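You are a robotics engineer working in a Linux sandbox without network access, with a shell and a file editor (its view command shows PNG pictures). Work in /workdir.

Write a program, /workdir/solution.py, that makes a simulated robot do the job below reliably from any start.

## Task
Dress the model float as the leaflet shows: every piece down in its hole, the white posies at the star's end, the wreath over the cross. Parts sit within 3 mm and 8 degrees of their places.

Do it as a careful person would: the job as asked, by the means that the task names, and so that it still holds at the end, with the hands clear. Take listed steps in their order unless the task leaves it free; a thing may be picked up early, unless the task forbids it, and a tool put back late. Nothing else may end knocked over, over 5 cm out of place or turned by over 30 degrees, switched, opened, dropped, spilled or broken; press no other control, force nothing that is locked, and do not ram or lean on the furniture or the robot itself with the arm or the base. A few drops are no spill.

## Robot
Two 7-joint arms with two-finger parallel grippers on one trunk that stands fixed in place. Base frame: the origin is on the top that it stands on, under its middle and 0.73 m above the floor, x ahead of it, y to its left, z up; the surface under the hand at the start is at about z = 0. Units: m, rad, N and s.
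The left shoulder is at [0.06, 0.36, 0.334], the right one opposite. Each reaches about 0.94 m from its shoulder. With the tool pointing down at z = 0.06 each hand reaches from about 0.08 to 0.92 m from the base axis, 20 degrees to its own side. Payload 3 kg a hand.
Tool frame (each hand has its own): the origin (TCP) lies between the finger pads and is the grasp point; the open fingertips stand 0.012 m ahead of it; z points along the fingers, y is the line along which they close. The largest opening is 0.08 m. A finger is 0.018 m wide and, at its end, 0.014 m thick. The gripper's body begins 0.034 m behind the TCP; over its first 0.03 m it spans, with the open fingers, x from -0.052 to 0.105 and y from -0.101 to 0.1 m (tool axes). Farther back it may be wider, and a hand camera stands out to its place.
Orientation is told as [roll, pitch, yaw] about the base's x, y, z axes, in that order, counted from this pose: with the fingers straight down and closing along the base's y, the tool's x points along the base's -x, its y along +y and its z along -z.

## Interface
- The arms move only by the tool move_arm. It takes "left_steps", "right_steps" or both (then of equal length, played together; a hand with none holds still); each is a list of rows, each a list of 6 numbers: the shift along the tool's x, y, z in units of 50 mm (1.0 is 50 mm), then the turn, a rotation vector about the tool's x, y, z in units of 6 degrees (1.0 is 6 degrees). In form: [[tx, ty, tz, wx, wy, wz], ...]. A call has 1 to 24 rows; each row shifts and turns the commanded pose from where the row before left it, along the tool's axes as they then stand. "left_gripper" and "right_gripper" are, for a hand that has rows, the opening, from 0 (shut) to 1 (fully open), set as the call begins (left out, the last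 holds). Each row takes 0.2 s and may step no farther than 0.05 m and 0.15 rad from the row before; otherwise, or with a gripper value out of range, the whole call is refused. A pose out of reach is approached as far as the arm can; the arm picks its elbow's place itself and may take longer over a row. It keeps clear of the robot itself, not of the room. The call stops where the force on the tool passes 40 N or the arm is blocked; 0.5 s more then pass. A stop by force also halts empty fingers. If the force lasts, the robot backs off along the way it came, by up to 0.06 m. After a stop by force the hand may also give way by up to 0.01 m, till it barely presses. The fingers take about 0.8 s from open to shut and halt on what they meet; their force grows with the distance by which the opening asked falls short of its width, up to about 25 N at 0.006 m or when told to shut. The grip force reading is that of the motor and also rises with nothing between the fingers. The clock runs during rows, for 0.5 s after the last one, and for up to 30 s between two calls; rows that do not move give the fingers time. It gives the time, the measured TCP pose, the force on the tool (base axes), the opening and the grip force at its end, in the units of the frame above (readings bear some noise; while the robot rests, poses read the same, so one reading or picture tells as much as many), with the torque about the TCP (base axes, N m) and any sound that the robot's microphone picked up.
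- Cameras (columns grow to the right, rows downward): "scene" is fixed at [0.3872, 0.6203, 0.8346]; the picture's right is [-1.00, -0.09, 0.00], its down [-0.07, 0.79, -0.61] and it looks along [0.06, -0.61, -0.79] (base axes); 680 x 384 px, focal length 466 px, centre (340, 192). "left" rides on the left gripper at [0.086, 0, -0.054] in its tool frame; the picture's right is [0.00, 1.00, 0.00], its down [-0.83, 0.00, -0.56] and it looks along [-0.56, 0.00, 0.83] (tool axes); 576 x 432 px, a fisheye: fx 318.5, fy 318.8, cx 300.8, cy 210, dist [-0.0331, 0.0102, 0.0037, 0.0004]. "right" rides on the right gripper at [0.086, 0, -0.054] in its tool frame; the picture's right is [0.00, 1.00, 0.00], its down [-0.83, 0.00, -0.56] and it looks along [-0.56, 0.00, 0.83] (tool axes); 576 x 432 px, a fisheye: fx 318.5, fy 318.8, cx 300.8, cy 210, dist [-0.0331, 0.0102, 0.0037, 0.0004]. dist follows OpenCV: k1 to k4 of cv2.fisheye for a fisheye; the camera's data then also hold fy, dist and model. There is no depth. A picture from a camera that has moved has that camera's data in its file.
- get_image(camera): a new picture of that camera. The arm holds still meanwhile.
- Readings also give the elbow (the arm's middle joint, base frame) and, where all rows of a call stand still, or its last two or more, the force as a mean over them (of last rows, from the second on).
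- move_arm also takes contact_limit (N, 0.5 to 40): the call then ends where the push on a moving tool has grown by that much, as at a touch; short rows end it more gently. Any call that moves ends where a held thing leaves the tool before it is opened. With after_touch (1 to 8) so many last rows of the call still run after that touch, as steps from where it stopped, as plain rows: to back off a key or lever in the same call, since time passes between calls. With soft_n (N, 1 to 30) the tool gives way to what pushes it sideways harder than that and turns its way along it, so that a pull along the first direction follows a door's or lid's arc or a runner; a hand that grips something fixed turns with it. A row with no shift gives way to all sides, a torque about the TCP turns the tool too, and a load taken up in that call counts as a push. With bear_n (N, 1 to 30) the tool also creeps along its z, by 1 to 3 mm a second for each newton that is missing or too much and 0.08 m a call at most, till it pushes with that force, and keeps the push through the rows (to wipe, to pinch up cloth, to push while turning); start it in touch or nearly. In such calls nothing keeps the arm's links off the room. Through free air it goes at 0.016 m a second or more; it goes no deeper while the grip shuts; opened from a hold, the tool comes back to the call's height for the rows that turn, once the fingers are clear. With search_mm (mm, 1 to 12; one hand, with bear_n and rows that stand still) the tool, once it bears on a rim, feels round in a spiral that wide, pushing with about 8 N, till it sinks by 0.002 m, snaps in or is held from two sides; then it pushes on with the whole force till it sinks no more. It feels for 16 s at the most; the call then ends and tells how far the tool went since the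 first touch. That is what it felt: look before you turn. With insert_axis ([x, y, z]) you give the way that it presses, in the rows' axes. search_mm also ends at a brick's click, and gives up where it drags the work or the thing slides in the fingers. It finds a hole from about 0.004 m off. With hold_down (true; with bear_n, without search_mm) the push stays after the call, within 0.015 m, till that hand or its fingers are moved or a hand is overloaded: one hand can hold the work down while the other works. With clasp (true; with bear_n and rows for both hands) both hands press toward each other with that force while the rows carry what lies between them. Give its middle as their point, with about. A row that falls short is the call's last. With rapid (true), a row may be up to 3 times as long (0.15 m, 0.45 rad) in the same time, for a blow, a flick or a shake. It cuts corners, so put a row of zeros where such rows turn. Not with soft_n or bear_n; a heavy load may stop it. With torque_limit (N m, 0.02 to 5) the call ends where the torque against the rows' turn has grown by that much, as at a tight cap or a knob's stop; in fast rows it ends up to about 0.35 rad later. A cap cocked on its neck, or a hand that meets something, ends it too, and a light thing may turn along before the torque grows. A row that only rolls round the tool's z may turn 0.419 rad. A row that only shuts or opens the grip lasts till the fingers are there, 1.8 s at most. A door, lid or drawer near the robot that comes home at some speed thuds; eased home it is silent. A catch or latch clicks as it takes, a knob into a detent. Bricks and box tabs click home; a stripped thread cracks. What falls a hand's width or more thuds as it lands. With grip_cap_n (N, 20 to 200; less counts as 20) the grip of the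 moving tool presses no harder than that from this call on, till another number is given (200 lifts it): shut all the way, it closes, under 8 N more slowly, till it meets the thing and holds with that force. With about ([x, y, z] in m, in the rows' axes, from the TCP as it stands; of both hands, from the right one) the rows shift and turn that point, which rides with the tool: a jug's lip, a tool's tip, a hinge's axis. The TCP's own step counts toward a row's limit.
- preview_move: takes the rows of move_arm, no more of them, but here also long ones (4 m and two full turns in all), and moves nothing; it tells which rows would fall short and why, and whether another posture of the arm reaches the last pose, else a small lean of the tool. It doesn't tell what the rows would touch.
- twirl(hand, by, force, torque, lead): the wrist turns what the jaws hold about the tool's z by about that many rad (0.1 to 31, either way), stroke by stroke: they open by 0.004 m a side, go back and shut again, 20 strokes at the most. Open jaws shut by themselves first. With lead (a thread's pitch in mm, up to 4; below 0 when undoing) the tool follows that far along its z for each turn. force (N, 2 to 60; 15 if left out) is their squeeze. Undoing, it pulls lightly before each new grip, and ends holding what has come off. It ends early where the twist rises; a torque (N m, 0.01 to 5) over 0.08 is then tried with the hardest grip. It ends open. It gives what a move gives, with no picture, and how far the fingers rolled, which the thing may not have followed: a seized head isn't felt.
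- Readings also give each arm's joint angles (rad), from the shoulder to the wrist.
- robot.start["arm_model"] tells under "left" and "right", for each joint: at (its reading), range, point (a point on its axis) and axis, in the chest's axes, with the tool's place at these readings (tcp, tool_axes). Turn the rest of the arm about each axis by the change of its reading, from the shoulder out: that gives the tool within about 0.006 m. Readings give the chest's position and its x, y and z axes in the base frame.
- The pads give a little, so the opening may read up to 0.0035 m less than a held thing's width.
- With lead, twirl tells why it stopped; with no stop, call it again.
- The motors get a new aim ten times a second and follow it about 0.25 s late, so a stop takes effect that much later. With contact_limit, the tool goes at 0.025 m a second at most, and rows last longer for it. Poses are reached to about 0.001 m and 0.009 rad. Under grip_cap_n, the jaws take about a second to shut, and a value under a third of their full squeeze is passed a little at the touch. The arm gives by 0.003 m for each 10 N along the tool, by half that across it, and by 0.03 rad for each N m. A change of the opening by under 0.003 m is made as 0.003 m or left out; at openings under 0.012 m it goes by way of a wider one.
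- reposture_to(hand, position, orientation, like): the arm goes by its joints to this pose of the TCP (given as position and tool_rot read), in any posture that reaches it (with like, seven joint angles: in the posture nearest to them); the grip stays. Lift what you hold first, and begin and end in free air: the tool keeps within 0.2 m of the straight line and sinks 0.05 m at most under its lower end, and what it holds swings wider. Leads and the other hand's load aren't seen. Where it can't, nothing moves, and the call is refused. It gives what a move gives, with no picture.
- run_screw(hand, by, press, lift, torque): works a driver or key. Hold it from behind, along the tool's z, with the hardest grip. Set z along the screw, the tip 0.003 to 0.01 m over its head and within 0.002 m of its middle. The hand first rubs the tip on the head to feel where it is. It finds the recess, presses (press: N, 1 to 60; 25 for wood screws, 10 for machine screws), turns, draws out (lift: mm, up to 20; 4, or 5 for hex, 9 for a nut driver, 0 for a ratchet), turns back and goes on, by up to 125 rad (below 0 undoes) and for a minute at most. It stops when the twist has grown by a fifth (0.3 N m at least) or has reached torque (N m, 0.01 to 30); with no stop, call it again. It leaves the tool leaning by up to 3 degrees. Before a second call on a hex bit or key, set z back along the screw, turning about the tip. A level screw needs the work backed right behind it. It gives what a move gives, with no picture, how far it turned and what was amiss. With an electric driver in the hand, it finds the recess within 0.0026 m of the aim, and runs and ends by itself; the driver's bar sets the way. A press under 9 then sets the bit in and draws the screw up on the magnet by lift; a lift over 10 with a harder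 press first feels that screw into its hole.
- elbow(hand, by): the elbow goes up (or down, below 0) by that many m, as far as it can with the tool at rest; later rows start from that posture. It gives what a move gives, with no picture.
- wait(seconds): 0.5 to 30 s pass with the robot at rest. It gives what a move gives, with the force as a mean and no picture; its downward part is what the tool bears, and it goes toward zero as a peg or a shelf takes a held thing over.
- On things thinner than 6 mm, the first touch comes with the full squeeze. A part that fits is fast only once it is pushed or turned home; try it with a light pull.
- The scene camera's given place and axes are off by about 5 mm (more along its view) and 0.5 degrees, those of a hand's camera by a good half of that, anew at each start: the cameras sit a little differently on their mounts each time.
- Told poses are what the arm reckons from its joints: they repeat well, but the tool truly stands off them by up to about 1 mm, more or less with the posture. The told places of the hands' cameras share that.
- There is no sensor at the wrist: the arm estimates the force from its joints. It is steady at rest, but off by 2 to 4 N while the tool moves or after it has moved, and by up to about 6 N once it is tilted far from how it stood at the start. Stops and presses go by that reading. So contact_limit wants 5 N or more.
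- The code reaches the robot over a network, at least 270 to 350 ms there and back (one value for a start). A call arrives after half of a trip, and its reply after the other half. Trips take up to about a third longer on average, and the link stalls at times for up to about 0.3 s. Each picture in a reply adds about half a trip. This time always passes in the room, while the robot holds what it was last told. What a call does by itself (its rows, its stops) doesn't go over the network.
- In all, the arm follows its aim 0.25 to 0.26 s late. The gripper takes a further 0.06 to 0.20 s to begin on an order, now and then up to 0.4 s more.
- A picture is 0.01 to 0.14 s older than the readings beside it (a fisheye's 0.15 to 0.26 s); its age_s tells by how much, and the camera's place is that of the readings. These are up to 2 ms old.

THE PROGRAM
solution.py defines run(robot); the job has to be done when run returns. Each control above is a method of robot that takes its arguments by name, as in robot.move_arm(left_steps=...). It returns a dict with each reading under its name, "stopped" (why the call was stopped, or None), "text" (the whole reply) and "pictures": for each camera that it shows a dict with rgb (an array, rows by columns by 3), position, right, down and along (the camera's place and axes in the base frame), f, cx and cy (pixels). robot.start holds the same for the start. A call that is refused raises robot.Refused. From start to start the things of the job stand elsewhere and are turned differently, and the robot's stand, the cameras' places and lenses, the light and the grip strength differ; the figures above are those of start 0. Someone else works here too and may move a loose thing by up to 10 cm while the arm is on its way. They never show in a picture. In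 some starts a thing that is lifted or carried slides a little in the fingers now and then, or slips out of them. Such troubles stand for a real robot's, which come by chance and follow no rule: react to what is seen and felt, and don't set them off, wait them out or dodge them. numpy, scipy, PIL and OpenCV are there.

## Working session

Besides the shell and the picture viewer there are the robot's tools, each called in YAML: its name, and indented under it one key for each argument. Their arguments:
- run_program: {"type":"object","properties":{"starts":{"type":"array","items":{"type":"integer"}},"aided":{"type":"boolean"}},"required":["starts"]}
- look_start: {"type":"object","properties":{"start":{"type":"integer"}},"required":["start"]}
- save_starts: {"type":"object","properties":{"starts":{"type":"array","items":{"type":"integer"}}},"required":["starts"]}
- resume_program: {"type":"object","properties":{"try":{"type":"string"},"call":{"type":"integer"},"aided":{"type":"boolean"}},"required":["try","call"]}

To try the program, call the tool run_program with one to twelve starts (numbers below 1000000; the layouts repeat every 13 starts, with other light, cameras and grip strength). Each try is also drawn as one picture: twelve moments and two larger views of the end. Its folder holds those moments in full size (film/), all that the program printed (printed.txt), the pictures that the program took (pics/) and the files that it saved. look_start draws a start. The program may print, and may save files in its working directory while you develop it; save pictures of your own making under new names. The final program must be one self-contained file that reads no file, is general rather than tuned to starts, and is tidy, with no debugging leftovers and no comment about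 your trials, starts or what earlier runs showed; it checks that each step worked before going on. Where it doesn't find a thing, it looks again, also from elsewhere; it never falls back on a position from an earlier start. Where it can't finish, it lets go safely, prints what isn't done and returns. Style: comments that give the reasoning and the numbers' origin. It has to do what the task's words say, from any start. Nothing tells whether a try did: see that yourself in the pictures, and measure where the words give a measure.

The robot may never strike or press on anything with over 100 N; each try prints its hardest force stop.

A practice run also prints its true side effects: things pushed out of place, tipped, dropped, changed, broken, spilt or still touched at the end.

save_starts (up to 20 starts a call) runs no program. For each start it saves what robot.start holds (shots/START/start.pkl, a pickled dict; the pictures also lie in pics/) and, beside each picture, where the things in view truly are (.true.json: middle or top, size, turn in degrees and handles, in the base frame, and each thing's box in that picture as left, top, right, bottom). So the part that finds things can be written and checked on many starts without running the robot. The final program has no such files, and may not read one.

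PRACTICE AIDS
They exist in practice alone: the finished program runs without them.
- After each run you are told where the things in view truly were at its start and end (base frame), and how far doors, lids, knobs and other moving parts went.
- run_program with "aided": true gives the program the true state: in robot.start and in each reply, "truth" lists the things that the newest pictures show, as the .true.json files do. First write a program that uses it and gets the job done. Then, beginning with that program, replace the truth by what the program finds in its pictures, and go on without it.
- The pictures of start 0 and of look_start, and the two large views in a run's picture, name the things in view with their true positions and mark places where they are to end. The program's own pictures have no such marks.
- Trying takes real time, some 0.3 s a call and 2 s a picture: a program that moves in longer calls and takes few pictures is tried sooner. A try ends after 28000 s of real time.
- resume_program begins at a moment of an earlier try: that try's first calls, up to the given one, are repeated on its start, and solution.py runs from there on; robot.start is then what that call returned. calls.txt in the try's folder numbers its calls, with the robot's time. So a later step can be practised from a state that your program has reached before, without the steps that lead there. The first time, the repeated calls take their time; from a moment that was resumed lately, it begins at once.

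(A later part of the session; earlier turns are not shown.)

```bash
cd /workdir && awk '/\[28[4-9]\]/{f=1} f{print} /\[313\]/{exit}' runs/017_start21/log.txt | cut -c1-330 | grep -v 'confirm board'
```

```text
    [284] t507 l repo n0 [301.2 -58.2 272.9] q [ 0.8 -0.   0.3  2.3  0.   1.1  0.1] F [ 0. -1.  0.] w12.2   
    [286] t509 l move n1 [301.8 -58.6 242.6] q [0.8 0.  0.3 2.3 0.  1.  0.1] F [-1. -1.  0.] w12.2   
    [287] look left v077
      fit find_load knocker n108 s0.65 w0.58 d[-0.7  0.9  0.2] r[-0.1  0.1 -1. ] true-err [ 0.7 -0.5  0.3]
      load knocker [-3.7  0.  22. ] [ 0.21  0.   -0.98] s0.65
      fit confirm float n378 s0.82 w0.80 d[ 0.9  0.4 -0. ] r[0.  0.  0.2] true-err [-0.  -0.4  0. ]
    [289] t512 l move n5 [324.3 -85.  148.1] q [ 0.8  0.3  0.3  2.2 -0.1  0.9  0.2] F [ 1. -0. -0.] w12.2   
    [290] look left v078
      fit find_load knocker n95 s0.59 w0.52 d[ 1.1 -1.  -0.4] r[-0.1  0.1 -0.5] true-err [ 2.6 -2.1  0.2]
      load knocker [-6.4  0.2 22. ] [ 0.21  0.   -0.98] s0.59
      fit confirm float n291 s0.79 w0.79 d[ 0.4 -0.2  0. ] r[-0.  -0.   0.1] true-err [ 0.4 -0.6  0. ]
    [292] t516 l move n3 cont=6 [323.2 -82.8 118.1] q [ 0.8  0.3  0.3  2.2 -0.1  0.8  0.2] F [ 1. -1.  0.] w12.2   
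    [293] look left v079
      fit find_load knocker n95 s0.49 w0.54 d[ 1.3 -0.9 -0.3] r[-0.1  0.  -0.3] true-err [ 2.6 -1.8 -0.7]
      load knocker [-6.4  0.4 22. ] [ 0.21  0.   -0.98] s0.49
      fit confirm float n244 s0.74 w0.73 d[-0. -0. -0.] r[ 0. -0. -0.] true-err [ 0.3 -0.6  0. ]
    [295] t519 l move n6 cont=6 [323.1 -83.9 114.9] q [ 0.8  0.4  0.2  2.2 -0.1  0.8  0.2] F [-0. -1.  0.] w12.2 stopped in row 5 (left hand): TOUCH  
    [296] t523 l move n3 bear=8 sear=4 [324.8 -84.5 103.3] q [ 0.8  0.4  0.2  2.2 -0.1  0.8  0.2] F [-1. -1.  2.] w12.2 stopped in row 3 (left hand): it sank and bears again, or is held from two sides e 
    [297] look left v080
      fit find_load knocker n95 s0.48 w0.54 d[ 1.1 -1.1 -0.3] r[ 0.  -0.1  0.3] true-err [ 2.1 -2.  -0.5]
      load knocker [-11.9   0.5  22.9] [ 0.34 -0.01 -0.94] s0.76
    [298] t526 l move n6 [324.8 -84.9 134.6] q [ 0.8  0.3  0.3  2.2 -0.1  0.8  0.2] F [-0. -0. -0.] w12.2   
PRINT Setback: the knocker doesn't go into its place.
> seat left knocker@[   0. -127.] 
    [300] t529 l move n7 [302.8 -58.9 243.7] q [ 0.7 -0.   0.3  2.3  0.   1.   0.2] F [ 0. -1.  1.] w12.2   
    [301] look left v081
      fit find_load knocker n83 s0.58 w0.61 d[ 0.2 -0.9 -0.2] r[0.1 0.  0.3] true-err [ 5.9 -6.8 -2. ]
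      load knocker [-6.4  0.2 20.1] [ 0.34  0.01 -0.94] s0.71
      fit confirm float n370 s0.82 w0.80 d[-0.2 -0.5  0. ] r[-0.  0.  0.] true-err [ 0.1 -1.1  0. ]
    [303] t534 l move n6 [324.  -85.5 145.4] q [ 0.8  0.4  0.3  2.1 -0.1  1.1  0.2] F [ 1. -1.  0.] w12.2   
    [304] look left v082
      fit find_load knocker n108 s0.66 w0.68 d[-0.   0.1 -0.1] r[-0.  0. -0.] true-err [ 1.8 -1.5  1.3]
      load knocker [-6.3  0.2 20.1] [ 0.34  0.01 -0.94] s0.66
      fit confirm float n281 s0.80 w0.80 d[ 0.2  0.4 -0. ] r[-0.  -0.  -0.1] true-err [ 0.3 -0.6  0. ]
    [306] t536 l move n3 cont=6 [324.7 -85.2 117.2] q [ 0.8  0.4  0.3  2.1 -0.1  1.   0.2] F [ 1. -1.  0.] w12.2   
    [307] look left v083
      fit find_load knocker n108 s0.58 w0.60 d[ 0.1  0.1 -0.1] r[ 0.  -0.   0.1] true-err [ 1.6 -2.2  1.1]
      load knocker [-6.3  0.3 20.1] [ 0.34  0.01 -0.94] s0.58
      fit confirm float n256 s0.79 w0.79 d[ 0.1  0.2 -0. ] r[ 0.  -0.   0.1] true-err [ 0.3 -0.4  0. ]
    [309] t539 l move n6 cont=6 [325.1 -85.8 113.7] q [ 0.8  0.4  0.3  2.1 -0.1  1.   0.2] F [ 0. -1.  0.] w12.2 stopped in row 4 (left hand): TOUCH  
    [310] t547 l move n3 bear=8 sear=4 [326.8 -87.9 105.5] q [ 0.8  0.4  0.3  2.1 -0.1  1.   0.2] F [ 1. -1.  1.] w12.2 stopped in row 3 (left hand): it sank and bears again, or is held from two sides e 
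    [311] look left v084
      fit find_load knocker n108 s0.57 w0.55 d[-0.1 -0.1 -0. ] r[-0.  0.  0.] true-err [ 1.8 -1.4  1.4]
      load knocker [-6.4  0.1 20.1] [ 0.34  0.01 -0.94] s0.57
    [312] t550 l move n6 [326.9 -87.5 137.8] q [ 0.7  0.4  0.3  2.1 -0.1  1.   0.2] F [ 1.  0. -0.] w12.2   
PRINT Setback: the knocker doesn't go into its place.
> seat left knocker@[   0. -127.] 
    [314] t553 l move n8 [302.5 -59.2 243.2] q [0.7 0.  0.3 2.3 0.  1.  0.2] F [ 0. -0. -0.] w12.2   
    [315] look left v085
      fit find_load knocker n108 s0.73 w0.70 d[-0.1 -0.1  0. ] r[-0.1  0.  -0.1] true-err [ 1.8 -2.5  1.3]
      load knocker [-6.4  0.1 20. ] [ 0.34  0.01 -0.94] s0.73
      fit confirm float n391 s0.83 w0.82 d[-0.5 -0.3  0. ] r[-0.  -0.  -0.1] true-err [-0.2 -0.7  0. ]
    [317] t557 l move n6 [324.2 -85.7 145.2] q [ 0.7  0.4  0.3  2.1 -0.1  1.1  0.2] F [ 1. -0.  1.] w12.2   
    [318] look left v086
      fit find_load knocker n108 s0.68 w0.71 d[-0.1 -0.1 -0. ] r[-0.   0.  -0.1] true-err [ 1.9 -1.9  1.2]
      load knocker [-6.4  0.1 20.1] [ 0.34  0.01 -0.94] s0.68
      fit confirm float n291 s0.78 w0.76 d[ 0.3  0.3 -0. ] r[ 0.  -0.   0.1] true-err [ 0.1 -0.4  0. ]
    [320] t560 l move n3 cont=6 [324.6 -84.2 117.6] q [ 0.7  0.4  0.3  2.1 -0.1  1.   0.2] F [ 1. -2.  0.] w12.2   
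    [321] look left v087
      fit find_load knocker n107 s0.57 w0.59 d[-0.1 -0.  -0. ] r[ 0.1 -0.1  0.2] true-err [ 2.4 -1.4  1.5]
      load knocker [-6.4  0.2 20.1] [ 0.34  0.01 -0.94] s0.57
      fit confirm float n248 s0.79 w0.80 d[0.2 0.1 0. ] r[-0.   0.   0.1] true-err [ 0.3 -0.3  0. ]
    [323] t563 l move n6 cont=6 [325.2 -86.1 113.6] q [ 0.7  0.4  0.3  2.1 -0.1  1.   0.2] F [ 0. -1.  1.] w12.2 stopped in row 4 (left hand): TOUCH  
    [324] t578 l move n3 bear=8 sear=4 [328.3 -89.4 106.9] q [ 0.7  0.5  0.3  2.  -0.1  1.   0.2] F [-0. -0.  2.] w12.2 stopped in row 3 (left hand): it sank and bears again, or is held from two sides e 
    [325] look left v088
      fit find_load knocker n108 s0.55 w0.55 d[ 0.1 -0.1 -0. ] r[ 0.  -0.1  0.4] true-err [ 2.2 -2.4  0.9]
      load knocker [-6.5  0.2 20. ] [ 0.34  0.01 -0.94] s0.55
    [326] t581 l move n6 [327.8 -89.5 139.5] q [ 0.7  0.4  0.3  2.  -0.1  1.1  0.2] F [ 0. -0. -0.] w12.2   
PRINT Setback: the knocker doesn't go into its place.
> seat left knocker@[   0. -127.] 
    [328] t584 l move n9 [302.4 -58.5 242.7] q [ 0.7 -0.   0.3  2.3  0.   1.   0.1] F [ 0.  0. -0.] w12.2   
    [329] look left v089
      fit find_load knocker n108 s0.66 w0.60 d[-0.  -0.2  0.1] r[ 0.1 -0.1  0.6] true-err [ 1.8 -1.9  1.9]
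      load knocker [-6.5  0.1 20. ] [ 0.34  0.01 -0.94] s0.66
      fit confirm float n386 s0.81 w0.80 d[-0.3 -0.2  0. ] r[ 0.  -0.  -0.1] true-err [-0.  -0.5  0. ]
    [331] t588 l move n6 [324.6 -84.6 145.1] q [ 0.7  0.4  0.3  2.1 -0.1  1.1  0.2] F [ 1. -1. -0.] w12.2   
    [332] look left v090
      fit find_load knocker n108 s0.66 w0.68 d[-0.  -0.2  0. ] r[-0.1  0.1 -0.3] true-err [ 2.3 -1.9  0.1]
      load knocker [-6.5  0.1 20. ] [ 0.34  0.01 -0.94] s0.66
      fit confirm float n280 s0.78 w0.79 d[ 0.2  0.2 -0. ] r[ 0.  -0.   0.1] true-err [ 0.2 -0.3  0. ]
    [334] t591 l move n3 cont=6 [323.9 -84.6 117.7] q [ 0.7  0.4  0.3  2.1 -0.1  1.   0.2] F [ 0. -0. -1.] w12.2   
    [335] look left v091
      fit find_load knocker n108 s0.55 w0.57 d[ 0.1 -0.1 -0. ] r[-0.  -0.   0.1] true-err [ 1.9 -1.8  0.6]
      load knocker [-6.5  0.2 20. ] [ 0.34  0.01 -0.94] s0.55
      fit confirm float n287 s0.76 w0.77 d[0.3 0.  0. ] r[-0.  0. -0.] true-err [ 0.5 -0.3  0. ]
    [337] t594 l move n6 cont=6 [325.4 -85.7 113.1] q [ 0.7  0.4  0.3  2.1 -0.1  1.   0.2] F [-0. -1.  0.] w12.2 stopped in row 5 (left hand): TOUCH  
    [338] t605 l move n3 bear=8 sear=4 [326.  -87.2 112.6] q [ 0.7  0.4  0.3  2.1 -0.1  1.   0.2] F [ 1. -1.  2.] w12.2 stopped in row 3 (left hand): it sank and bears again, or is held from two sides e 
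    [339] look left v092
      fit find_load knocker n107 s0.50 w0.55 d[ 0.2 -0.3 -0. ] r[ 0.1 -0.2  0.7] true-err [ 2.2 -2.6  0.5]
      load knocker [-6.7  0.2 20. ] [ 0.34  0.01 -0.94] s0.50
    [340] t608 l move n6 [325.7 -86.9 144.6] q [ 0.7  0.4  0.3  2.1 -0.1  1.1  0.2] F [-0. -0. -0.] w12.2   
PRINT Setback: the knocker doesn't go into its place.
> survey
    [342] t610 l move n4 [325.8 -86.7 325. ] q [ 0.7  0.1  0.4  1.9 -0.   1.5  0.1] F [-0. -1. -1.] w12.2   
    [343] t612 l repo n0 [308.4 298.8 324.5] q [ 0.2 -0.6  0.   2.6  0.   1.6  0. ] F [ 1. -1. -0.] w12.2   
    [344] look left v093
      fit find_load knocker n102 s0.68 w0.67 d[ 1.  -0.2 -0.4] r[ 0.2 -0.1  0.5] true-err [ 3.7 -0.7 -0.7]
      load knocker [-7.5  0.2 20. ] [ 0.34  0.01 -0.94] s0.68
    [345] t615 l repo n0 [483.   43.5 321.6] q [0.3 0.1 0.1 2.  0.5 1.4 0.9] F [-0. -0. -1.] w12.2   
    [346] look left v094
      fit find_load knocker n125 s0.70 w0.59 d[-1.7 -1.2  1.4] r[0.2 0.3 0.6] true-err [0.8 0.2 0.6]
      load knocker [-3.9  0.3 20.1] [ 0.34  0.01 -0.94] s0.70
    [348] t617 l move n1 [482.9  43.3 349.8] q [0.3 0.1 0.1 1.9 0.5 1.5 0.9] F [-1. -2. -1.] w12.2   
    [349] t620 l repo n0 [453.2 -33.1 349.8] q [ 0.8  0.4  0.1  1.4 -0.1  1.9 -0.1] F [1. 0. 0.] w12.2   
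    [351] t621 l move n1 [454.1 -33.2 319.5] q [ 0.8  0.4  0.1  1.5 -0.1  1.8 -0.1] F [0. 0. 1.] w12.2   
    [352] look left v095
      fit find_load knocker n125 s0.67 w0.57 d[-1.1  1.7  1.4] r[ 0.2 -0.2  0.6] true-err [ 0.9 -1.   1.4]
      load knocker [-3.9  0.3 20.1] [ 0.34  0.01 -0.94] s0.67
    [353] t624 l repo n0 [415.3  38.4 320.5] q [ 0.7 -0.2  0.1  2.3 -0.4  1.1 -1.2] F [ 1.  1. -1.] w12.2   
    [354] look left v096
      fit find_load knocker n128 s0.65 w0.51 d[1.5 1.7 0.9] r[-0.1 -0.1  0.5] true-err [-0.1 -0.9  1.5]
      load knocker [-3.9  0.3 20.1] [ 0.34  0.01 -0.94] s0.65
    [355] t627 l repo n0 [155.  209.2 319.9] q [ 1.  -1.1  0.2  2.9 -0.1  1.6 -0.6] F [ 0. -0.  1.] w12.2   
    [356] look left v097
      fit find_load knocker n125 s0.71 w0.60 d[0.4 2.3 0.8] r[ 0.  -0.2  0.5] true-err [-0.2 -0.8  1.7]
      load knocker [-3.9  0.3 20.1] [ 0.34  0.01 -0.94] s0.71
    [357] t630 l repo n0 [223.5 166.6 319.4] q [ 0.8 -0.5  0.1  2.6  0.   1.7 -0.1] F [-1.  0. -0.] w12.2   
    [358] look left v098
      fit find_load knocker n100 s0.69 w0.68 d[ 0.7 -1.  -0.8] r[ 0.4 -0.7  1. ] true-err [ 3.1 -4.  -0.8]
      load knocker [-7.8  0.3 20. ] [ 0.34  0.   -0.94] s0.69
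    [359] t633 l repo n0 [391.5 514.7 387.5] q [-0.4 -0.6 -0.   2.5 -0.   1.3 -0.8] F [ 1. -1. -1.] w12.2   
    [360] t638 r repo n0 [ 692.1 -274.7  302.8] q [ 0.3  0.7 -0.1  1.  -0.2  1.9 -0.5] F [-2.  1. -1.] w53.2   
    [362] t639 r move n1 grip=1.0 [ 691.9 -275.3  303.7] q [ 0.3  0.7 -0.1  1.  -0.2  1.9 -0.5] F [ 0.  3. -1.] w80.2   
    [363] look right v099
    [365] t641 r move n1 [ 691.6 -275.3  332.6] q [ 0.3  0.7 -0.1  1.  -0.2  2.  -0.5] F [-1.  2. -2.] w80.2   
    [366] t644 r repo n0 [ 695.5 -148.4  333. ] q [0.2 0.7 0.1 1.  0.2 1.8 0.7] F [ 0.  1. -3.] w80.2   
    [368] t645 r move n1 grip=1.0 [ 696.1 -149.   302.6] q [0.2 0.7 0.1 1.1 0.2 1.7 0.6] F [-1.  1. -2.] w80.2   
    [369] look right v100
    [370] t649 r repo n0 [ 575.6 -411.9  303.3] q [-0.2  0.2 -0.   1.8  0.4  1.6  0.6] F [ 0. -0.  0.] w80.2   
    [371] look right v101
    [372] t652 r repo n0 [434.1  -9.1 303. ] q [ 0.6 -0.1  0.1  2.3  0.6  0.9  1.4] F [-0. -0.  1.] w80.2   
    [373] look right v102
    [374] t655 r repo n0 [463.   26.  303.2] q [0.6 0.5 0.1 1.5 0.  1.8 0.1] F [-2.  2. -0.] w80.2   
    [375] look right v103
    [376] t658 r repo n0 [442.  -28.7 302.1] q [ 0.6 -0.   0.2  2.1 -0.3  1.2 -0.9] F [-1.  3. -2.] w80.2   
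    [377] look right v104
      fit take_stock board n702 s0.67 w0.61 d[-0.2  0.3 -0. ] r[0.  0.  0.5] 
      fit take_stock board n700 s0.73 w0.72 d[-1.4  1.3 -0. ] r[ 0.  -0.  -0.8] 
  scene float [421.  -4.] -50.9 boards 2 seated 1 missing {} odd ['white posy[ 749. -220.   12.]', 'pink posy[ 653. -295.   19.]FREE'] cpu 12
> seat left knocker@[   0. -127.] 
    [378] t672 r repo n0 [ 391.8 -515.1  387.3] q [-0.4 -0.6 -0.   2.5 -0.   1.2 -0.8] F [ 0.  3. -2.] w80.2   
    OTHER POSTURE [ 0.77 -0.01  0.27  2.29  0.03  1.    0.12] [ 0.88 -0.01  0.16  2.29  0.03  1.01  0.12]
    [379] t675 l repo n0 [300.7 -56.9 245.7] q [ 0.8 -0.   0.3  2.3  0.   1.   0.1] F [ 0.  1. -0.] w12.2   
    [380] look left v105
      fit find_load knocker n100 s0.68 w0.71 d[ 0.8 -1.2 -0.2] r[-0.1 -0.  -0.2] true-err [ 2.9 -3.4  0.6]
      load knocker [-7.9  0.1 20. ] [ 0.34  0.01 -0.94] s0.68
      fit confirm float n365 s0.82 w0.80 d[ 0.4  0.2 -0. ] r[-0.   0.   0.3] true-err [-0.3 -0.5  0. ]
    [382] t679 l move n6 [323.4 -82.7 146.2] q [ 0.9  0.4  0.2  2.1 -0.   1.1  0.2] F [ 0. -0.  0.] w12.2   
    [383] look left v106
      fit find_load knocker n100 s0.65 w0.68 d[ 0.8 -1.2 -0.5] r[-0.2  0.2 -0.8] true-err [ 3.  -3.  -0.3]
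      load knocker [-7.9  0.  20.1] [ 0.34  0.01 -0.94] s0.65
      fit confirm float n277 s0.79 w0.78 d[ 0.6  0.2 -0. ] r[ 0.  -0.   0.1] true-err [ 0.3 -0.3  0. ]
    [385] t682 l move n3 cont=6 [323.9 -84.2 118. ] q [0.9 0.4 0.2 2.1 0.  1.  0.3] F [0. 1. 0.] w12.2   
    [386] look left v107
      fit find_load knocker n100 s0.52 w0.55 d[ 1.  -1.  -0.5] r[-0.1  0.1 -0.4] true-err [ 3.7 -3.2  0.5]
      load knocker [-7.8  0.2 20.1] [ 0.34  0.01 -0.94] s0.52
      fit confirm float n210 s0.81 w0.81 d[ 0.2 -0.  -0. ] r[-0. -0.  0.] true-err [ 0.5 -0.3  0. ]
    [388] t685 l move n6 cont=6 [323.8 -84.9 113. ] q [0.9 0.4 0.2 2.1 0.  1.  0.2] F [-0. -0.  1.] w12.2 stopped in row 5 (left hand): TOUCH  
    [389] t702 l move n3 bear=8 sear=4 [327.7 -90.1 107.3] q [ 0.9  0.4  0.2  2.  -0.   1.   0.2] F [ 0. -1.  2.] w12.2 stopped in row 3 (left hand): it sank and bears again, or is held from two sides e 
    [390] look left v108
      fit find_load knocker n103 s0.43 w0.43 d[ 0.5 -0.6 -0.2] r[-0.1  0.1 -0.5] true-err [ 3.  -2.8  0. ]
      load knocker [-7.1  0.2 20. ] [ 0.34  0.01 -0.94] s0.43
    [391] t705 l move n6 [327.1 -89.6 139.3] q [ 0.9  0.4  0.2  2.  -0.   1.1  0.2] F [ 0. -0. -0.] w12.2   
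PRINT Setback: the knocker doesn't go into its place.
> seat left knocker@[   0. -127.] 
    [393] t709 l move n9 [301.7 -56.5 247.8] q [ 0.8 -0.   0.2  2.3  0.   1.   0.1] F [-0. -0.  0.] w12.2   
    [394] look left v109
      fit find_load knocker n102 s0.50 w0.36 d[ 0.6 -0.6 -0.1] r[-0.1  0.1 -0.6] true-err [ 2.7 -2.3 -0.2]
      load knocker [-2.7  0.4 20.6] [ 0.15 -0.01 -0.99] s0.71
      fit confirm float n383 s0.81 w0.80 d[-1.  -0.2 -0. ] r[-0.   0.  -0.1] true-err [-0.5 -0.5  0. ]
    [396] t713 l move n5 [323.9 -84.3 145.3] q [ 0.8  0.3  0.2  2.2 -0.   0.8  0.2] F [ 0. -0.  0.] w12.2   
    [397] look left v110
      fit find_load knocker n110 s0.61 w0.55 d[-0.2  0.5  0.1] r[ 0.1 -0.1  0.7] true-err [ 0.7 -0.3  0.6]
      load knocker [-2.2  0.6 20.6] [ 0.15 -0.01 -0.99] s0.61
      fit confirm float n263 s0.78 w0.79 d[ 1.  -0.1  0. ] r[-0.   0.   0.1] true-err [ 0.4 -0.6  0. ]
    [399] t717 l move n3 cont=6 [323.8 -85.6 117.3] q [ 0.8  0.3  0.2  2.2 -0.1  0.7  0.1] F [ 0. -0.  1.] w12.2   
    [400] look left v111
      fit find_load knocker n96 s0.45 w0.41 d[ 1.4 -1.8 -0.3] r[ 0.  -0.1  0.6] true-err [ 2.3 -3.   0.2]
      load knocker [-5.1  0.6 20.6] [ 0.15 -0.01 -0.99] s0.45
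      fit confirm float n231 s0.72 w0.72 d[-0.1 -0.1  0. ] r[-0.  0. -0.] true-err [ 0.3 -0.7  0. ]
< truncated lines 181-1142 >
... 2.1  0.7  0.9 -1.1] F [ 1. -0. -0.] w10.3   
    [994] look right v266
      fit find_load taper n44 s0.74 w0.71 d[-1.7 -3.  -1.5] r[ 0.1 -0.1  0.1] true-err [ 0.4 -0.1 -0.1]
      load taper [ 3.6 -0.   8.7] [-1.  0.  0.] s0.74
    [995] t1630 l repo n0 [607.9  28.  345.2] q [ 0.   0.6  0.3  1.4  0.8  1.7 -0.9] F [-0. -1. -1.] w35.7   
    [997] t1632 l move n1 grip=0.24 [608.2  28.5 346.2] q [ 0.   0.6  0.3  1.4  0.8  1.7 -0.9] F [-0.  0. -1.] w19.0   
    [998] look left v267
      fit hand_over taper n43 s0.89 w0.91 d[0.5 2.1 0.6] r[-0.5  0.1  0. ] true-err [1.  1.3 0.2]
    [1000] t1636 l move n3 cont=6 [576.5  -5.6 319.2] q [ 0.1  0.5  0.4  1.6  0.8  1.5 -1. ] F [-1. -1.  1.] w19.0   
    [1001] look left v268
      fit hand_over taper n114 s0.88 w0.88 d[0.4 1.5 0.4] r[0.1 0.6 0.3] true-err [ 0.9  0.7 -0.1]
    [1003] t1639 l move n2 cont=6 [555.7 -29.6 301.8] q [ 0.1  0.5  0.4  1.6  0.8  1.5 -1. ] F [-0. -0. -0.] w19.0   
    [1004] t1640 l move n1 grip=0.0 [555.7 -29.5 302.1] q [ 0.1  0.5  0.4  1.6  0.8  1.5 -1. ] F [-1. -0.  0.] w12.2   
    [1005] t1641 r move n1 grip=0.29 [543.1 -59.8 297.1] q [ 0.2  0.1  0.2  2.1  0.7  0.9 -1.1] F [ 0. -1. -0.] w23.6   
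    [1006] t1643 r move n5 [ 552.  -100.5  366.2] q [ 0.2 -0.   0.2  2.1  0.6  1.1 -1.1] F [ 0. -1. -2.] w23.6   
    [1007] look left v269
      fit find_load taper n66 s0.84 w0.87 d[ 0.1  0.2 -0.4] r[-0.4 -0.5 -0.6] true-err [0.9 0.8 0.6]
      load taper [-7.2  0.3 33.1] [ 0.2   0.   -0.98] s0.84
> seat left taper@[34. 72.] 
    [1008] t1646 r repo n0 [ 391.1 -514.7  387.3] q [-0.4 -0.6 -0.   2.5 -0.   1.2 -0.8] F [ 1.  2. -2.] w23.6   
    [1009] t1649 l repo n0 [501.8  24.9 292.7] q [ 0.6  0.1  0.1  2.1 -0.2  1.1 -1.1] F [1. 0. 0.] w12.2   
    [1011] t1650 l move n1 [502.4  25.3 263.8] q [ 0.6  0.1  0.1  2.1 -0.2  1.  -1.1] F [ 0. -1.  1.] w12.2   
    [1012] look left v270
      fit find_load taper n68 s0.88 w0.89 d[0.4 0.1 0.1] r[ 0.3  0.1 -0.8] true-err [ 0.3 -0.2  1.7]
      load taper [-7.2  0.3 33.1] [ 0.2   0.   -0.98] s0.88
      fit confirm float n187 s0.83 w0.80 d[ 0.1 -0.2  0. ] r[-0.  0. -0.] true-err [-0.3 -0.9  0. ]
    [1014] t1653 l move n4 [498.6  16.6 215.8] q [ 0.6  0.2  0.1  2.1 -0.3  0.9 -1.2] F [-0. -1.  0.] w12.2   
    [1015] look left v271
      fit find_load taper n68 s0.76 w0.75 d[ 0.4 -0.1  0.1] r[ 0.3  0.1 -0.7] true-err [0.8 0.  1.7]
      load taper [-7.3  0.4 33.1] [ 0.2   0.   -0.98] s0.76
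      fit confirm float n190 s0.80 w0.78 d[-0.1  0.4 -0. ] r[-0.  0.  0.] true-err [-0.4 -0.4  0. ]
      fit measure_goal candlestick n125 s0.69 w0.68 d[-0.2 -0.5 -0. ] r[-0.4  0.4  1.1] true-err [-0.5 -0.4  0. ]
    [1017] t1656 l move n2 cont=6 [498.8  16.2 199.3] q [ 0.6  0.2  0.1  2.1 -0.3  0.8 -1.2] F [-0. -1. -1.] w11.8   
    [1018] look left v272
      fit find_load taper n65 s0.80 w0.81 d[ 0.4 -0.   0.1] r[ 0.3  0.1 -0.9] true-err [ 0.9 -0.5  1.2]
      load taper [-7.3  0.3 33.1] [ 0.2   0.   -0.98] s0.80
      fit confirm float n201 s0.81 w0.81 d[ 0.  -0.3 -0. ] r[-0.   0.   0.1] true-err [-0.4 -0.8  0. ]
      fit measure_goal candlestick n115 s0.70 w0.69 d[-0.1 -0.3 -0. ] r[-0.7  0.8  1.5] true-err [-0.4 -0.4  0. ]
    [1020] t1659 l move n6 cont=6 [500.1  16.9 184.8] q [ 0.6  0.2  0.1  2.1 -0.3  0.8 -1.2] F [0. 1. 2.] w11.8 stopped in row 6 (left hand): TOUCH  
    [1021] look left v273
      fit find_load taper n40 s0.76 w0.80 d[-0.2 -0.9 -0.2] r[ 0.2  0.2 -1.1] true-err [-0.5 -0.8  0.4]
      load taper [-8.4  0.2 33.1] [ 0.21  0.01 -0.98] s0.76
    [1022] t1661 l move n1 grip=0.24 [499.2  17.2 185. ] q [ 0.6  0.2  0.1  2.1 -0.3  0.8 -1.2] F [1. 1. 1.] w19.0   
    [1023] t1663 l move n5 [499.3  17.2 235. ] q [ 0.6  0.2  0.1  2.1 -0.2  0.9 -1.2] F [2. 0. 0.] w19.0   
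    [1024] look left v274
      fit seat taper n51 s0.88 w0.89 d[-1.1 -1.8  0. ] r[-0.  -0.  -1.8] true-err [-0.9 -1.8 -1.3]
  chose <cross [ 529. -257.   76.] right head106 m9.0 tilt0 op20 sk0 ptilt0> 1.0s
> take <cross [ 529. -257.   76.] right head106 m9.0 tilt0 op20 sk0 ptilt0> 
    [1025] t1668 l repo n0 [391.7 515.3 387.7] q [-0.4 -0.6 -0.   2.5 -0.   1.2 -0.8] F [ 0. -0.  0.] w19.0   
    [1026] t1670 r repo n0 [ 522.2 -262.6  189.6] q [ 0.1  0.1  0.1  2.4 -0.1  0.8 -0.4] F [-1.  0. -1.] w23.6   
    [1028] t1672 r move n1 grip=1.0 [ 522.4 -264.3  190.6] q [ 0.1  0.1  0.1  2.4 -0.1  0.8 -0.5] F [ 1.  3. -1.] w80.2   
    [1029] look right v275
      fit confirm float n127 s0.54 w0.55 d[ 0.4 -0.6 -0. ] r[0.  0.  0.2] true-err [-0.  -1.4  0. ]
      fit measure cross n371 s0.59 w0.56 d[ 0.1  0.5 -0. ] r[ 0.  -0.   1.7] true-err [-0.1 -0.4 -0. ]
  chose <cross [ 529. -256.   76.] right head106 m9.0 tilt0 op20 sk0 ptilt0> 0.8s
    [1031] t1676 r move n4 grip=0.25 [ 529.4 -256.4  181.6] q [ 0.1  0.   0.1  2.5 -0.   0.6 -0.6] F [-0.  0.  0.] w20.1   
    [1032] look right v276
      fit confirm float n179 s0.57 w0.54 d[ 0.6 -0.4  0. ] r[ 0.  -0.  -0.2] true-err [ 0.6 -1.9  0. ]
      fit measure cross n423 s0.57 w0.55 d[-0.1 -0.1 -0. ] r[ 0.  -0.  -0.3] true-err [ 0.1 -0.5 -0. ]
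    [1034] t1679 r move n4 cont=6 [ 528.9 -256.2  125.3] q [ 0.1  0.2  0.1  2.5 -0.   0.5 -0.5] F [-0.  1. -2.] w20.1   
    [1035] t1681 r move n1 grip=0.0 [ 528.8 -256.2  125.5] q [ 0.1  0.2  0.1  2.5 -0.   0.5 -0.5] F [-1.  1. -1.] w12.2   
    [1036] t1683 r move n6 [ 528.8 -256.7  155.5] q [ 0.1  0.1  0.1  2.5 -0.   0.6 -0.6] F [ 0.  0. -2.] w12.2   
    [1037] look right v277
      fit find_load cross n527 s0.63 w0.57 d[ 0.5  0.4 -0. ] r[ 0.  -0.   0.3] true-err [ 0.2 -0.3 -0. ]
      load cross [ -0.7  -0.1 105.5] [ 0.  0. -1.] s0.63
> seat right cross@[0. 0.] 
    [1039] t1687 r move n4 [ 527.9 -256.6  335.5] q [ 0.2 -0.2  0.   2.3  0.   1.1 -0.6] F [-1.  2. -1.] w12.2   
    [1040] t1689 r repo n0 [381.6 -37.7 336.1] q [ 0.6 -0.2  0.1  2.2  0.   1.2  0.1] F [-1.  1. -2.] w12.2   
    [1042] t1690 r move n1 [381.9 -38.6 331.1] q [ 0.6 -0.2  0.1  2.3  0.   1.2  0.1] F [-0.  1. -0.] w12.2   
    [1043] look right v278
      fit find_load cross n526 s0.61 w0.60 d[ 0.5  0.3 -0.1] r[-0.   0.   0.1] true-err [1.1 0.1 0. ]
      load cross [ -0.6  -0.1 105.5] [-0.  0. -1.] s0.61
      fit confirm float n136 s0.78 w0.77 d[-0.7  0.8 -0. ] r[ 0. -0.  0.] true-err [-0.1 -1.1  0. ]
    [1045] t1694 r move n6 [421.1  -4.  276.4] q [ 0.6 -0.1  0.2  2.3  0.   0.9  0.1] F [ 1.  2. -0.] w12.2   
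    [1046] look right v279
      fit find_load cross n525 s0.62 w0.61 d[ 0.6  0.4 -0. ] r[-0. -0. -0.] true-err [ 0.7  0.6 -0.1]
      load cross [ -0.8  -0.1 105.5] [ 0.  0. -1.] s0.62
      fit confirm float n129 s0.82 w0.82 d[-0.2  0.2 -0. ] r[ 0.  -0.  -0.1] true-err [-0.3 -0.9  0. ]
      fit measure_goal mound n94 s0.73 w0.72 d[ 0.5  0.3 -0. ] r[ 0.1 -0.1 -0. ] 
    [1048] t1698 r move n2 cont=6 [422.   -4.8 260.4] q [ 0.6 -0.   0.2  2.3  0.   0.9  0.1] F [-0.  1. -2.] w12.2   
    [1049] look right v280
      fit find_load cross n527 s0.60 w0.59 d[ 0.6  0.4 -0. ] r[-0. -0.  0.] true-err [ 1.5 -0.3 -0.1]
      load cross [ -0.7  -0.1 105.5] [ 0.  0. -1.] s0.60
      fit confirm float n122 s0.83 w0.81 d[-0.2 -0.3 -0. ] r[-0. -0.  0.] true-err [-0.5 -1.2  0. ]
      fit measure_goal mound n92 s0.70 w0.70 d[ 0.6  0.3 -0. ] r[ 0.1 -0.3  0.2] 
    [1051] t1703 r move n9 cont=6 [421.2  -4.5 234.4] q [ 0.6  0.   0.2  2.3 -0.   0.8  0.1] F [ 1.  2. -1.] w12.2 stopped in row 9 (right hand): TOUCH  
    [1052] look right v281
      fit find_load cross n503 s0.61 w0.60 d[ 0.5  0.4 -0. ] r[ 0. -0.  0.] true-err [ 1.1 -0.1 -0.1]
      load cross [ -0.7  -0.1 105.5] [ 0. -0. -1.] s0.61
    [1053] t1705 r move n1 grip=0.25 [421.3  -4.5 234.4] q [ 0.6  0.   0.2  2.3 -0.   0.8  0.1] F [ 1.  2. -1.] w20.1   
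    [1054] t1707 r move n4 [420.9  -4.3 284.3] q [ 0.6 -0.1  0.2  2.3  0.   0.9  0.1] F [-2.  0. -3.] w20.1   
    [1055] look right v282
      fit seat cross n435 s0.57 w0.57 d[ 0.3  0.  -0. ] r[ 0.  -0.   0.5] true-err [ 1.1  0.  -0. ]
  chose <wreath [356. 205.  27.] right head14 m9.0 tilt0 op47 sk0 ptilt0> 1.3s
> take <wreath [356. 205.  27.] right head14 m9.0 tilt0 op47 sk0 ptilt0> 
    [1056] t1711 r repo n0 [355.  141.  282.7] q [ 1.   0.2  0.1  1.9 -0.1  1.2 -0.4] F [-0.  2.  0.] w20.1   
    [1058] t1712 r move n1 grip=1.0 [354.3 140.7 253.2] q [ 1.   0.2  0.1  1.9 -0.1  1.1 -0.4] F [-2.  1. -0.] w79.8   
    [1059] look right v283
      fit confirm float n135 s0.77 w0.75 d[ 0.3 -0.1 -0. ] r[-0. -0.  0.] true-err [-0.2 -1.3  0. ]
      fit measure wreath n88 s0.69 w0.72 d[-0.3 -0.  -0. ] r[ 0. -0. -1.] true-err [ 0.8 -0.2 -0. ]
  chose <wreath [357. 205.  27.] right head14 m9.0 tilt0 op47 sk0 ptilt0> 1.2s
    [1061] t1717 r move n7 grip=0.59 [356.9 204.2  88.4] q [ 1.   0.6  0.1  1.9 -0.1  0.7 -0.4] F [-2.  0. -1.] w46.7   
    [1062] look right v284
      fit confirm float n106 s0.66 w0.66 d[ 0.3 -0.6  0. ] r[ 0.  -0.   0.1] true-err [ 0.1 -1.8  0. ]
      fit measure wreath n155 s0.62 w0.58 d[ 0.1 -0.1  0. ] r[ 0.  -0.  -1.7] true-err [ 1.1 -0.4 -0. ]
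    [1064] t1721 r move n4 cont=6 [357.2 204.8  34.3] q [ 1.   0.7  0.1  1.8 -0.1  0.6 -0.4] F [-0. -0. -1.] w46.7   
    [1065] t1723 r move n1 grip=0.0 [357.2 204.7  34.4] q [ 1.   0.7  0.1  1.8 -0.1  0.6 -0.4] F [-0. -0. -1.] w39.1   
    [1066] t1725 r move n6 [357.3 204.6  63.7] q [ 1.   0.7  0.1  1.9 -0.1  0.6 -0.4] F [-1.  1. -1.] w39.1   
    [1067] look right v285
      fit find_load wreath n180 s0.70 w0.70 d[ 0.1 -0.3  0.1] r[ 0.1 -0.   0.1] true-err [ 0.4 -0.8 -0.6]
      load wreath [ 0.4 -0.1 14.3] [-0. -0. -1.] s0.70
> seat right wreath@[0. 0.] 
    [1069] t1730 r move n15 [418.4 -14.5 334.9] q [ 0.7 -0.1  0.   2.1 -0.1  1.2 -0.4] F [-0.  2. -3.] w39.1   
    [1070] look right v286
      fit find_load wreath n180 s0.64 w0.63 d[-0.  -0.3  0.1] r[ 0.1 -0.   0.2] true-err [-0.  -0.9 -0.3]
      load wreath [ 0.4 -0.1 14.3] [-0. -0. -1.] s0.64
      fit confirm float n150 s0.80 w0.81 d[-0.   0.8 -0. ] r[ 0.  -0.  -0.3] true-err [ 0.1 -1.   0. ]
    [1072] t1734 r move n5 [421.7  -3.6 286. ] q [ 0.7 -0.1  0.   2.3  0.   0.9 -0.4] F [-0.  1. -2.] w39.1   
    [1073] look right v287
      fit find_load wreath n179 s0.66 w0.67 d[-0.1 -0.3  0.1] r[ 0.1 -0.   0.1] true-err [ 0.6 -1.1 -0.3]
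      load wreath [ 0.4 -0.1 14.3] [-0. -0. -1.] s0.66
      fit confirm float n139 s0.85 w0.84 d[-0.7 -0.4 -0. ] r[-0.   0.   0.1] true-err [-0.6 -1.4  0. ]
      fit measure_goal cross n387 s0.55 w0.53 d[ 0.4 -0.  -0. ] r[-0.2 -0.1  0.4] true-err [ 0.8 -0.4 -0. ]
    [1075] t1737 r move n2 cont=6 [421.9  -3.5 266.3] q [ 0.7 -0.   0.   2.3  0.   0.9 -0.4] F [-1.  0.  0.] w39.1   
    [1076] look right v288
      fit find_load wreath n180 s0.64 w0.65 d[-0.  -0.3  0.1] r[ 0.1 -0.   0. ] true-err [ 0.9 -0.9 -0. ]
      load wreath [ 0.4 -0.1 14.3] [-0. -0. -1.] s0.64
      fit confirm float n126 s0.83 w0.83 d[ 0.3  0.2 -0. ] r[-0.  0.  0.] true-err [-0.3 -1.1  0. ]
      fit measure_goal cross n390 s0.55 w0.53 d[ 0.3  0.2 -0. ] r[-0.1 -0.1  0.3] true-err [ 1.1  0.  -0. ]
    [1078] t1741 r move n10 cont=6 [422.8  -3.2 235.1] q [ 0.7  0.   0.   2.3  0.   0.8 -0.4] F [-1.  1.  2.] w39.1   
    [1079] look right v289
      fit find_load wreath n134 s0.67 w0.65 d[-0.1 -0.6  0. ] r[ 0.  -0.   0.4] true-err [ 0.7 -0.9 -0.3]
      load wreath [ 0.7 -0.2 14.4] [-0.  0. -1.] s0.67
    [1080] t1744 r move n1 grip=0.59 [422.8  -3.2 235.2] q [ 0.7  0.   0.   2.3 -0.   0.8 -0.4] F [-1.  1. -2.] w47.1   
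    [1081] t1746 r move n5 [421.9  -3.6 283.2] q [ 0.7 -0.1  0.1  2.3  0.   0.9 -0.4] F [-1.  1. -2.] w47.1   
    [1082] look right v290
      fit seat wreath n122 s0.64 w0.61 d[0.7 0.3 0. ] r[ 0.  -0.   0.6] true-err [-0.4 -0.6 -0. ]
> inspect
    [1083] t1749 r repo n0 [ 391.8 -515.1  387.1] q [-0.4 -0.6 -0.   2.5 -0.   1.3 -0.8] F [-0.  2. -1.] w47.1   
    [1084] t1752 l repo n0 [349.   36.4 313.8] q [ 0.7 -0.3  0.1  2.5  0.   1.   0.3] F [ 1. -0.  0.] w19.0   
    [1086] t1754 l move n1 grip=1.0 [349.3  36.7 313.8] q [ 0.7 -0.3  0.1  2.5  0.   1.   0.3] F [ 1. -0.  0.] w80.2   
    [1087] look left v291
    OTHER POSTURE [ 0.66 -0.06 -0.03  2.19 -0.    1.02 -1.73] [ 0.53 -0.06  0.09  2.19  0.01  1.01 -1.74]
    [1088] t1758 l repo n0 [480.3  54.7 313.7] q [ 0.7 -0.1 -0.   2.2 -0.   1.  -1.7] F [ 1. -0. -0.] w80.2   
    [1089] look left v292
    [1090] t1762 l repo n0 [391.5 515.2 387.9] q [-0.4 -0.6 -0.   2.5 -0.   1.3 -0.8] F [ 1. -0.  1.] w80.2   
    [1091] t1765 r repo n0 [363.2 -62.1 314.1] q [ 0.7 -0.4  0.1  2.5  0.   1.  -0. ] F [ 1.  1. -2.] w47.1   
    [1093] t1767 r move n1 grip=1.0 [362.6 -64.1 313.8] q [ 0.7 -0.4  0.1  2.5  0.   1.  -0. ] F [ 0.  0. -1.] w80.2   
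    [1094] look right v293
    [1095] t1771 r repo n0 [494.6 -45.  314.3] q [ 0.6 -0.   0.1  2.1  0.   1.  -2. ] F [-0.  1. -2.] w80.2   
    [1096] look right v294
      fit confirm float n905 s0.76 w0.76 d[-0.2  0.3 -0. ] r[-0.  0.  0.] true-err [-0.4 -0.8  0. ]
      fit inspect mound n256 s0.80 w0.80 d[-0.2 -0.1  0.3] r[ 0.1 -0.3  0.1] 
      fit inspect knocker n209 s0.51 w0.50 d[ 0.5 -0.5  0.3] r[-3.2 -1.9 -2.2] true-err [ 0.1 -1.  -0.7]
      fit inspect candlestick n225 s0.61 w0.60 d[ 0.1 -0.6  0.2] r[-0.4 -0.5 -1.1] true-err [ 0.5 -0.9  0.2]
      fit inspect candlestick n233 s0.58 w0.59 d[ 0.2  0.  -0.3] r[ 0.2 -0.1 -0.6] true-err [ 0.8 -0.8 -0.3]
      fit inspect candlestick n236 s0.60 w0.55 d[-0.1 -0.  -0.5] r[-1.  -0.  -0.4] 
      fit inspect candlestick n228 s0.61 w0.61 d[-0.  -0.1 -0.2] r[-0.5  0.2 -0.1] true-err [-0.2 -0.3 -0.2]
      fit inspect pink posy n367 s0.62 w0.60 d[0.3 0.9 0.6] r[ 0.1 -0.1 -0. ] true-err [-0.3  0.5 -0.2]
      fit inspect white posy n293 s0.71 w0.70 d[-0.1  0.5  0.6] r[ 0.1  0.2 -0.1] true-err [ 0.3 -0.5 -0.1]
      fit inspect white posy n381 s0.73 w0.72 d[-0.8  0.2  0.5] r[-0.8 -0.3 -0.6] true-err [ 0.   0.1 -0.2]
      fit inspect pink posy n304 s0.61 w0.61 d[ 0.1 -0.7  0.6] r[-0.5 -0.1 -2.4] true-err [-0.1 -0.3 -0.1]
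      fit inspect lantern n382 s0.63 w0.62 d[-0.3 -0.2  1.7] r[0.3 0.2 2.1] true-err [ 0.5 -0.7  1.2]
      fit inspect lantern n367 s0.60 w0.61 d[-0.1 -0.5  2.1] r[0.2 0.4 2.3] true-err [ 0.2 -0.1  1.6]
      fit inspect lantern n366 s0.58 w0.57 d[ 0.1 -0.8  2.5] r[0.1 0.3 0.3] 
      fit inspect lantern n380 s0.61 w0.61 d[-0.  -0.1  1.8] r[0.4 0.1 2. ] 
      fit inspect taper n138 s0.77 w0.72 d[-0.1 -0.6  0.7] r[0.  0.  1.8] true-err [ 0.3  0.1 -0.5]
      fit inspect taper n139 s0.77 w0.71 d[0.3 0.3 1.3] r[-0.  -0.1 -2.5] 
      fit inspect taper n132 s0.79 w0.78 d[-0.1  0.1  1.2] r[ 0.3  0.6 -2.1] true-err [ 0.5  0.3 -0. ]
      fit inspect taper n134 s0.76 w0.74 d[0.3 0.2 1.2] r[ 0.6  0.1 -2.9] true-err [ 0.  -0.  -0.1]
      fit inspect cross n1185 s0.65 w0.63 d[ 0.2 -0.3  0.1] r[0.1 0.1 0.8] true-err [-0.2 -0.1  0.1]
      fit inspect wreath n370 s0.70 w0.69 d[1.1 0.4 0.1] r[ 0.1 -0.3  1.5] true-err [-0.3 -0.4  0.1]
    [1097] t1776 r repo n0 [ 391.3 -515.   387.2] q [-0.4 -0.6 -0.   2.5 -0.   1.2 -0.8] F [-0.  1. -2.] w80.2   
PRINT The float is dressed.
PRINT END cpu 280 rss 298 MB t 1776
```

```bash
cd /workdir && wc -l src/*.py && ls runs | tail -20 && df -h . | tail -1
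```

```text
    95 src/10_geometry.py
   223 src/20_models.py
   238 src/30_seeing.py
   131 src/45_clearance.py
   202 src/47_finding.py
   246 src/48_scene.py
   187 src/50_arms.py
   449 src/60_plans.py
   456 src/70_job.py
  2227 total
012_start12
013_start12
014_start12
015_start0
015_start10
015_start12
015_start2
015_start5
015_start8
016_start0
016_start3
016_start7
016_start8
017_start14
017_start19
017_start21
017_start23
017_start24
017_start25
017_start35
/dev/vda        252G  8.3G   73G  11% /
```

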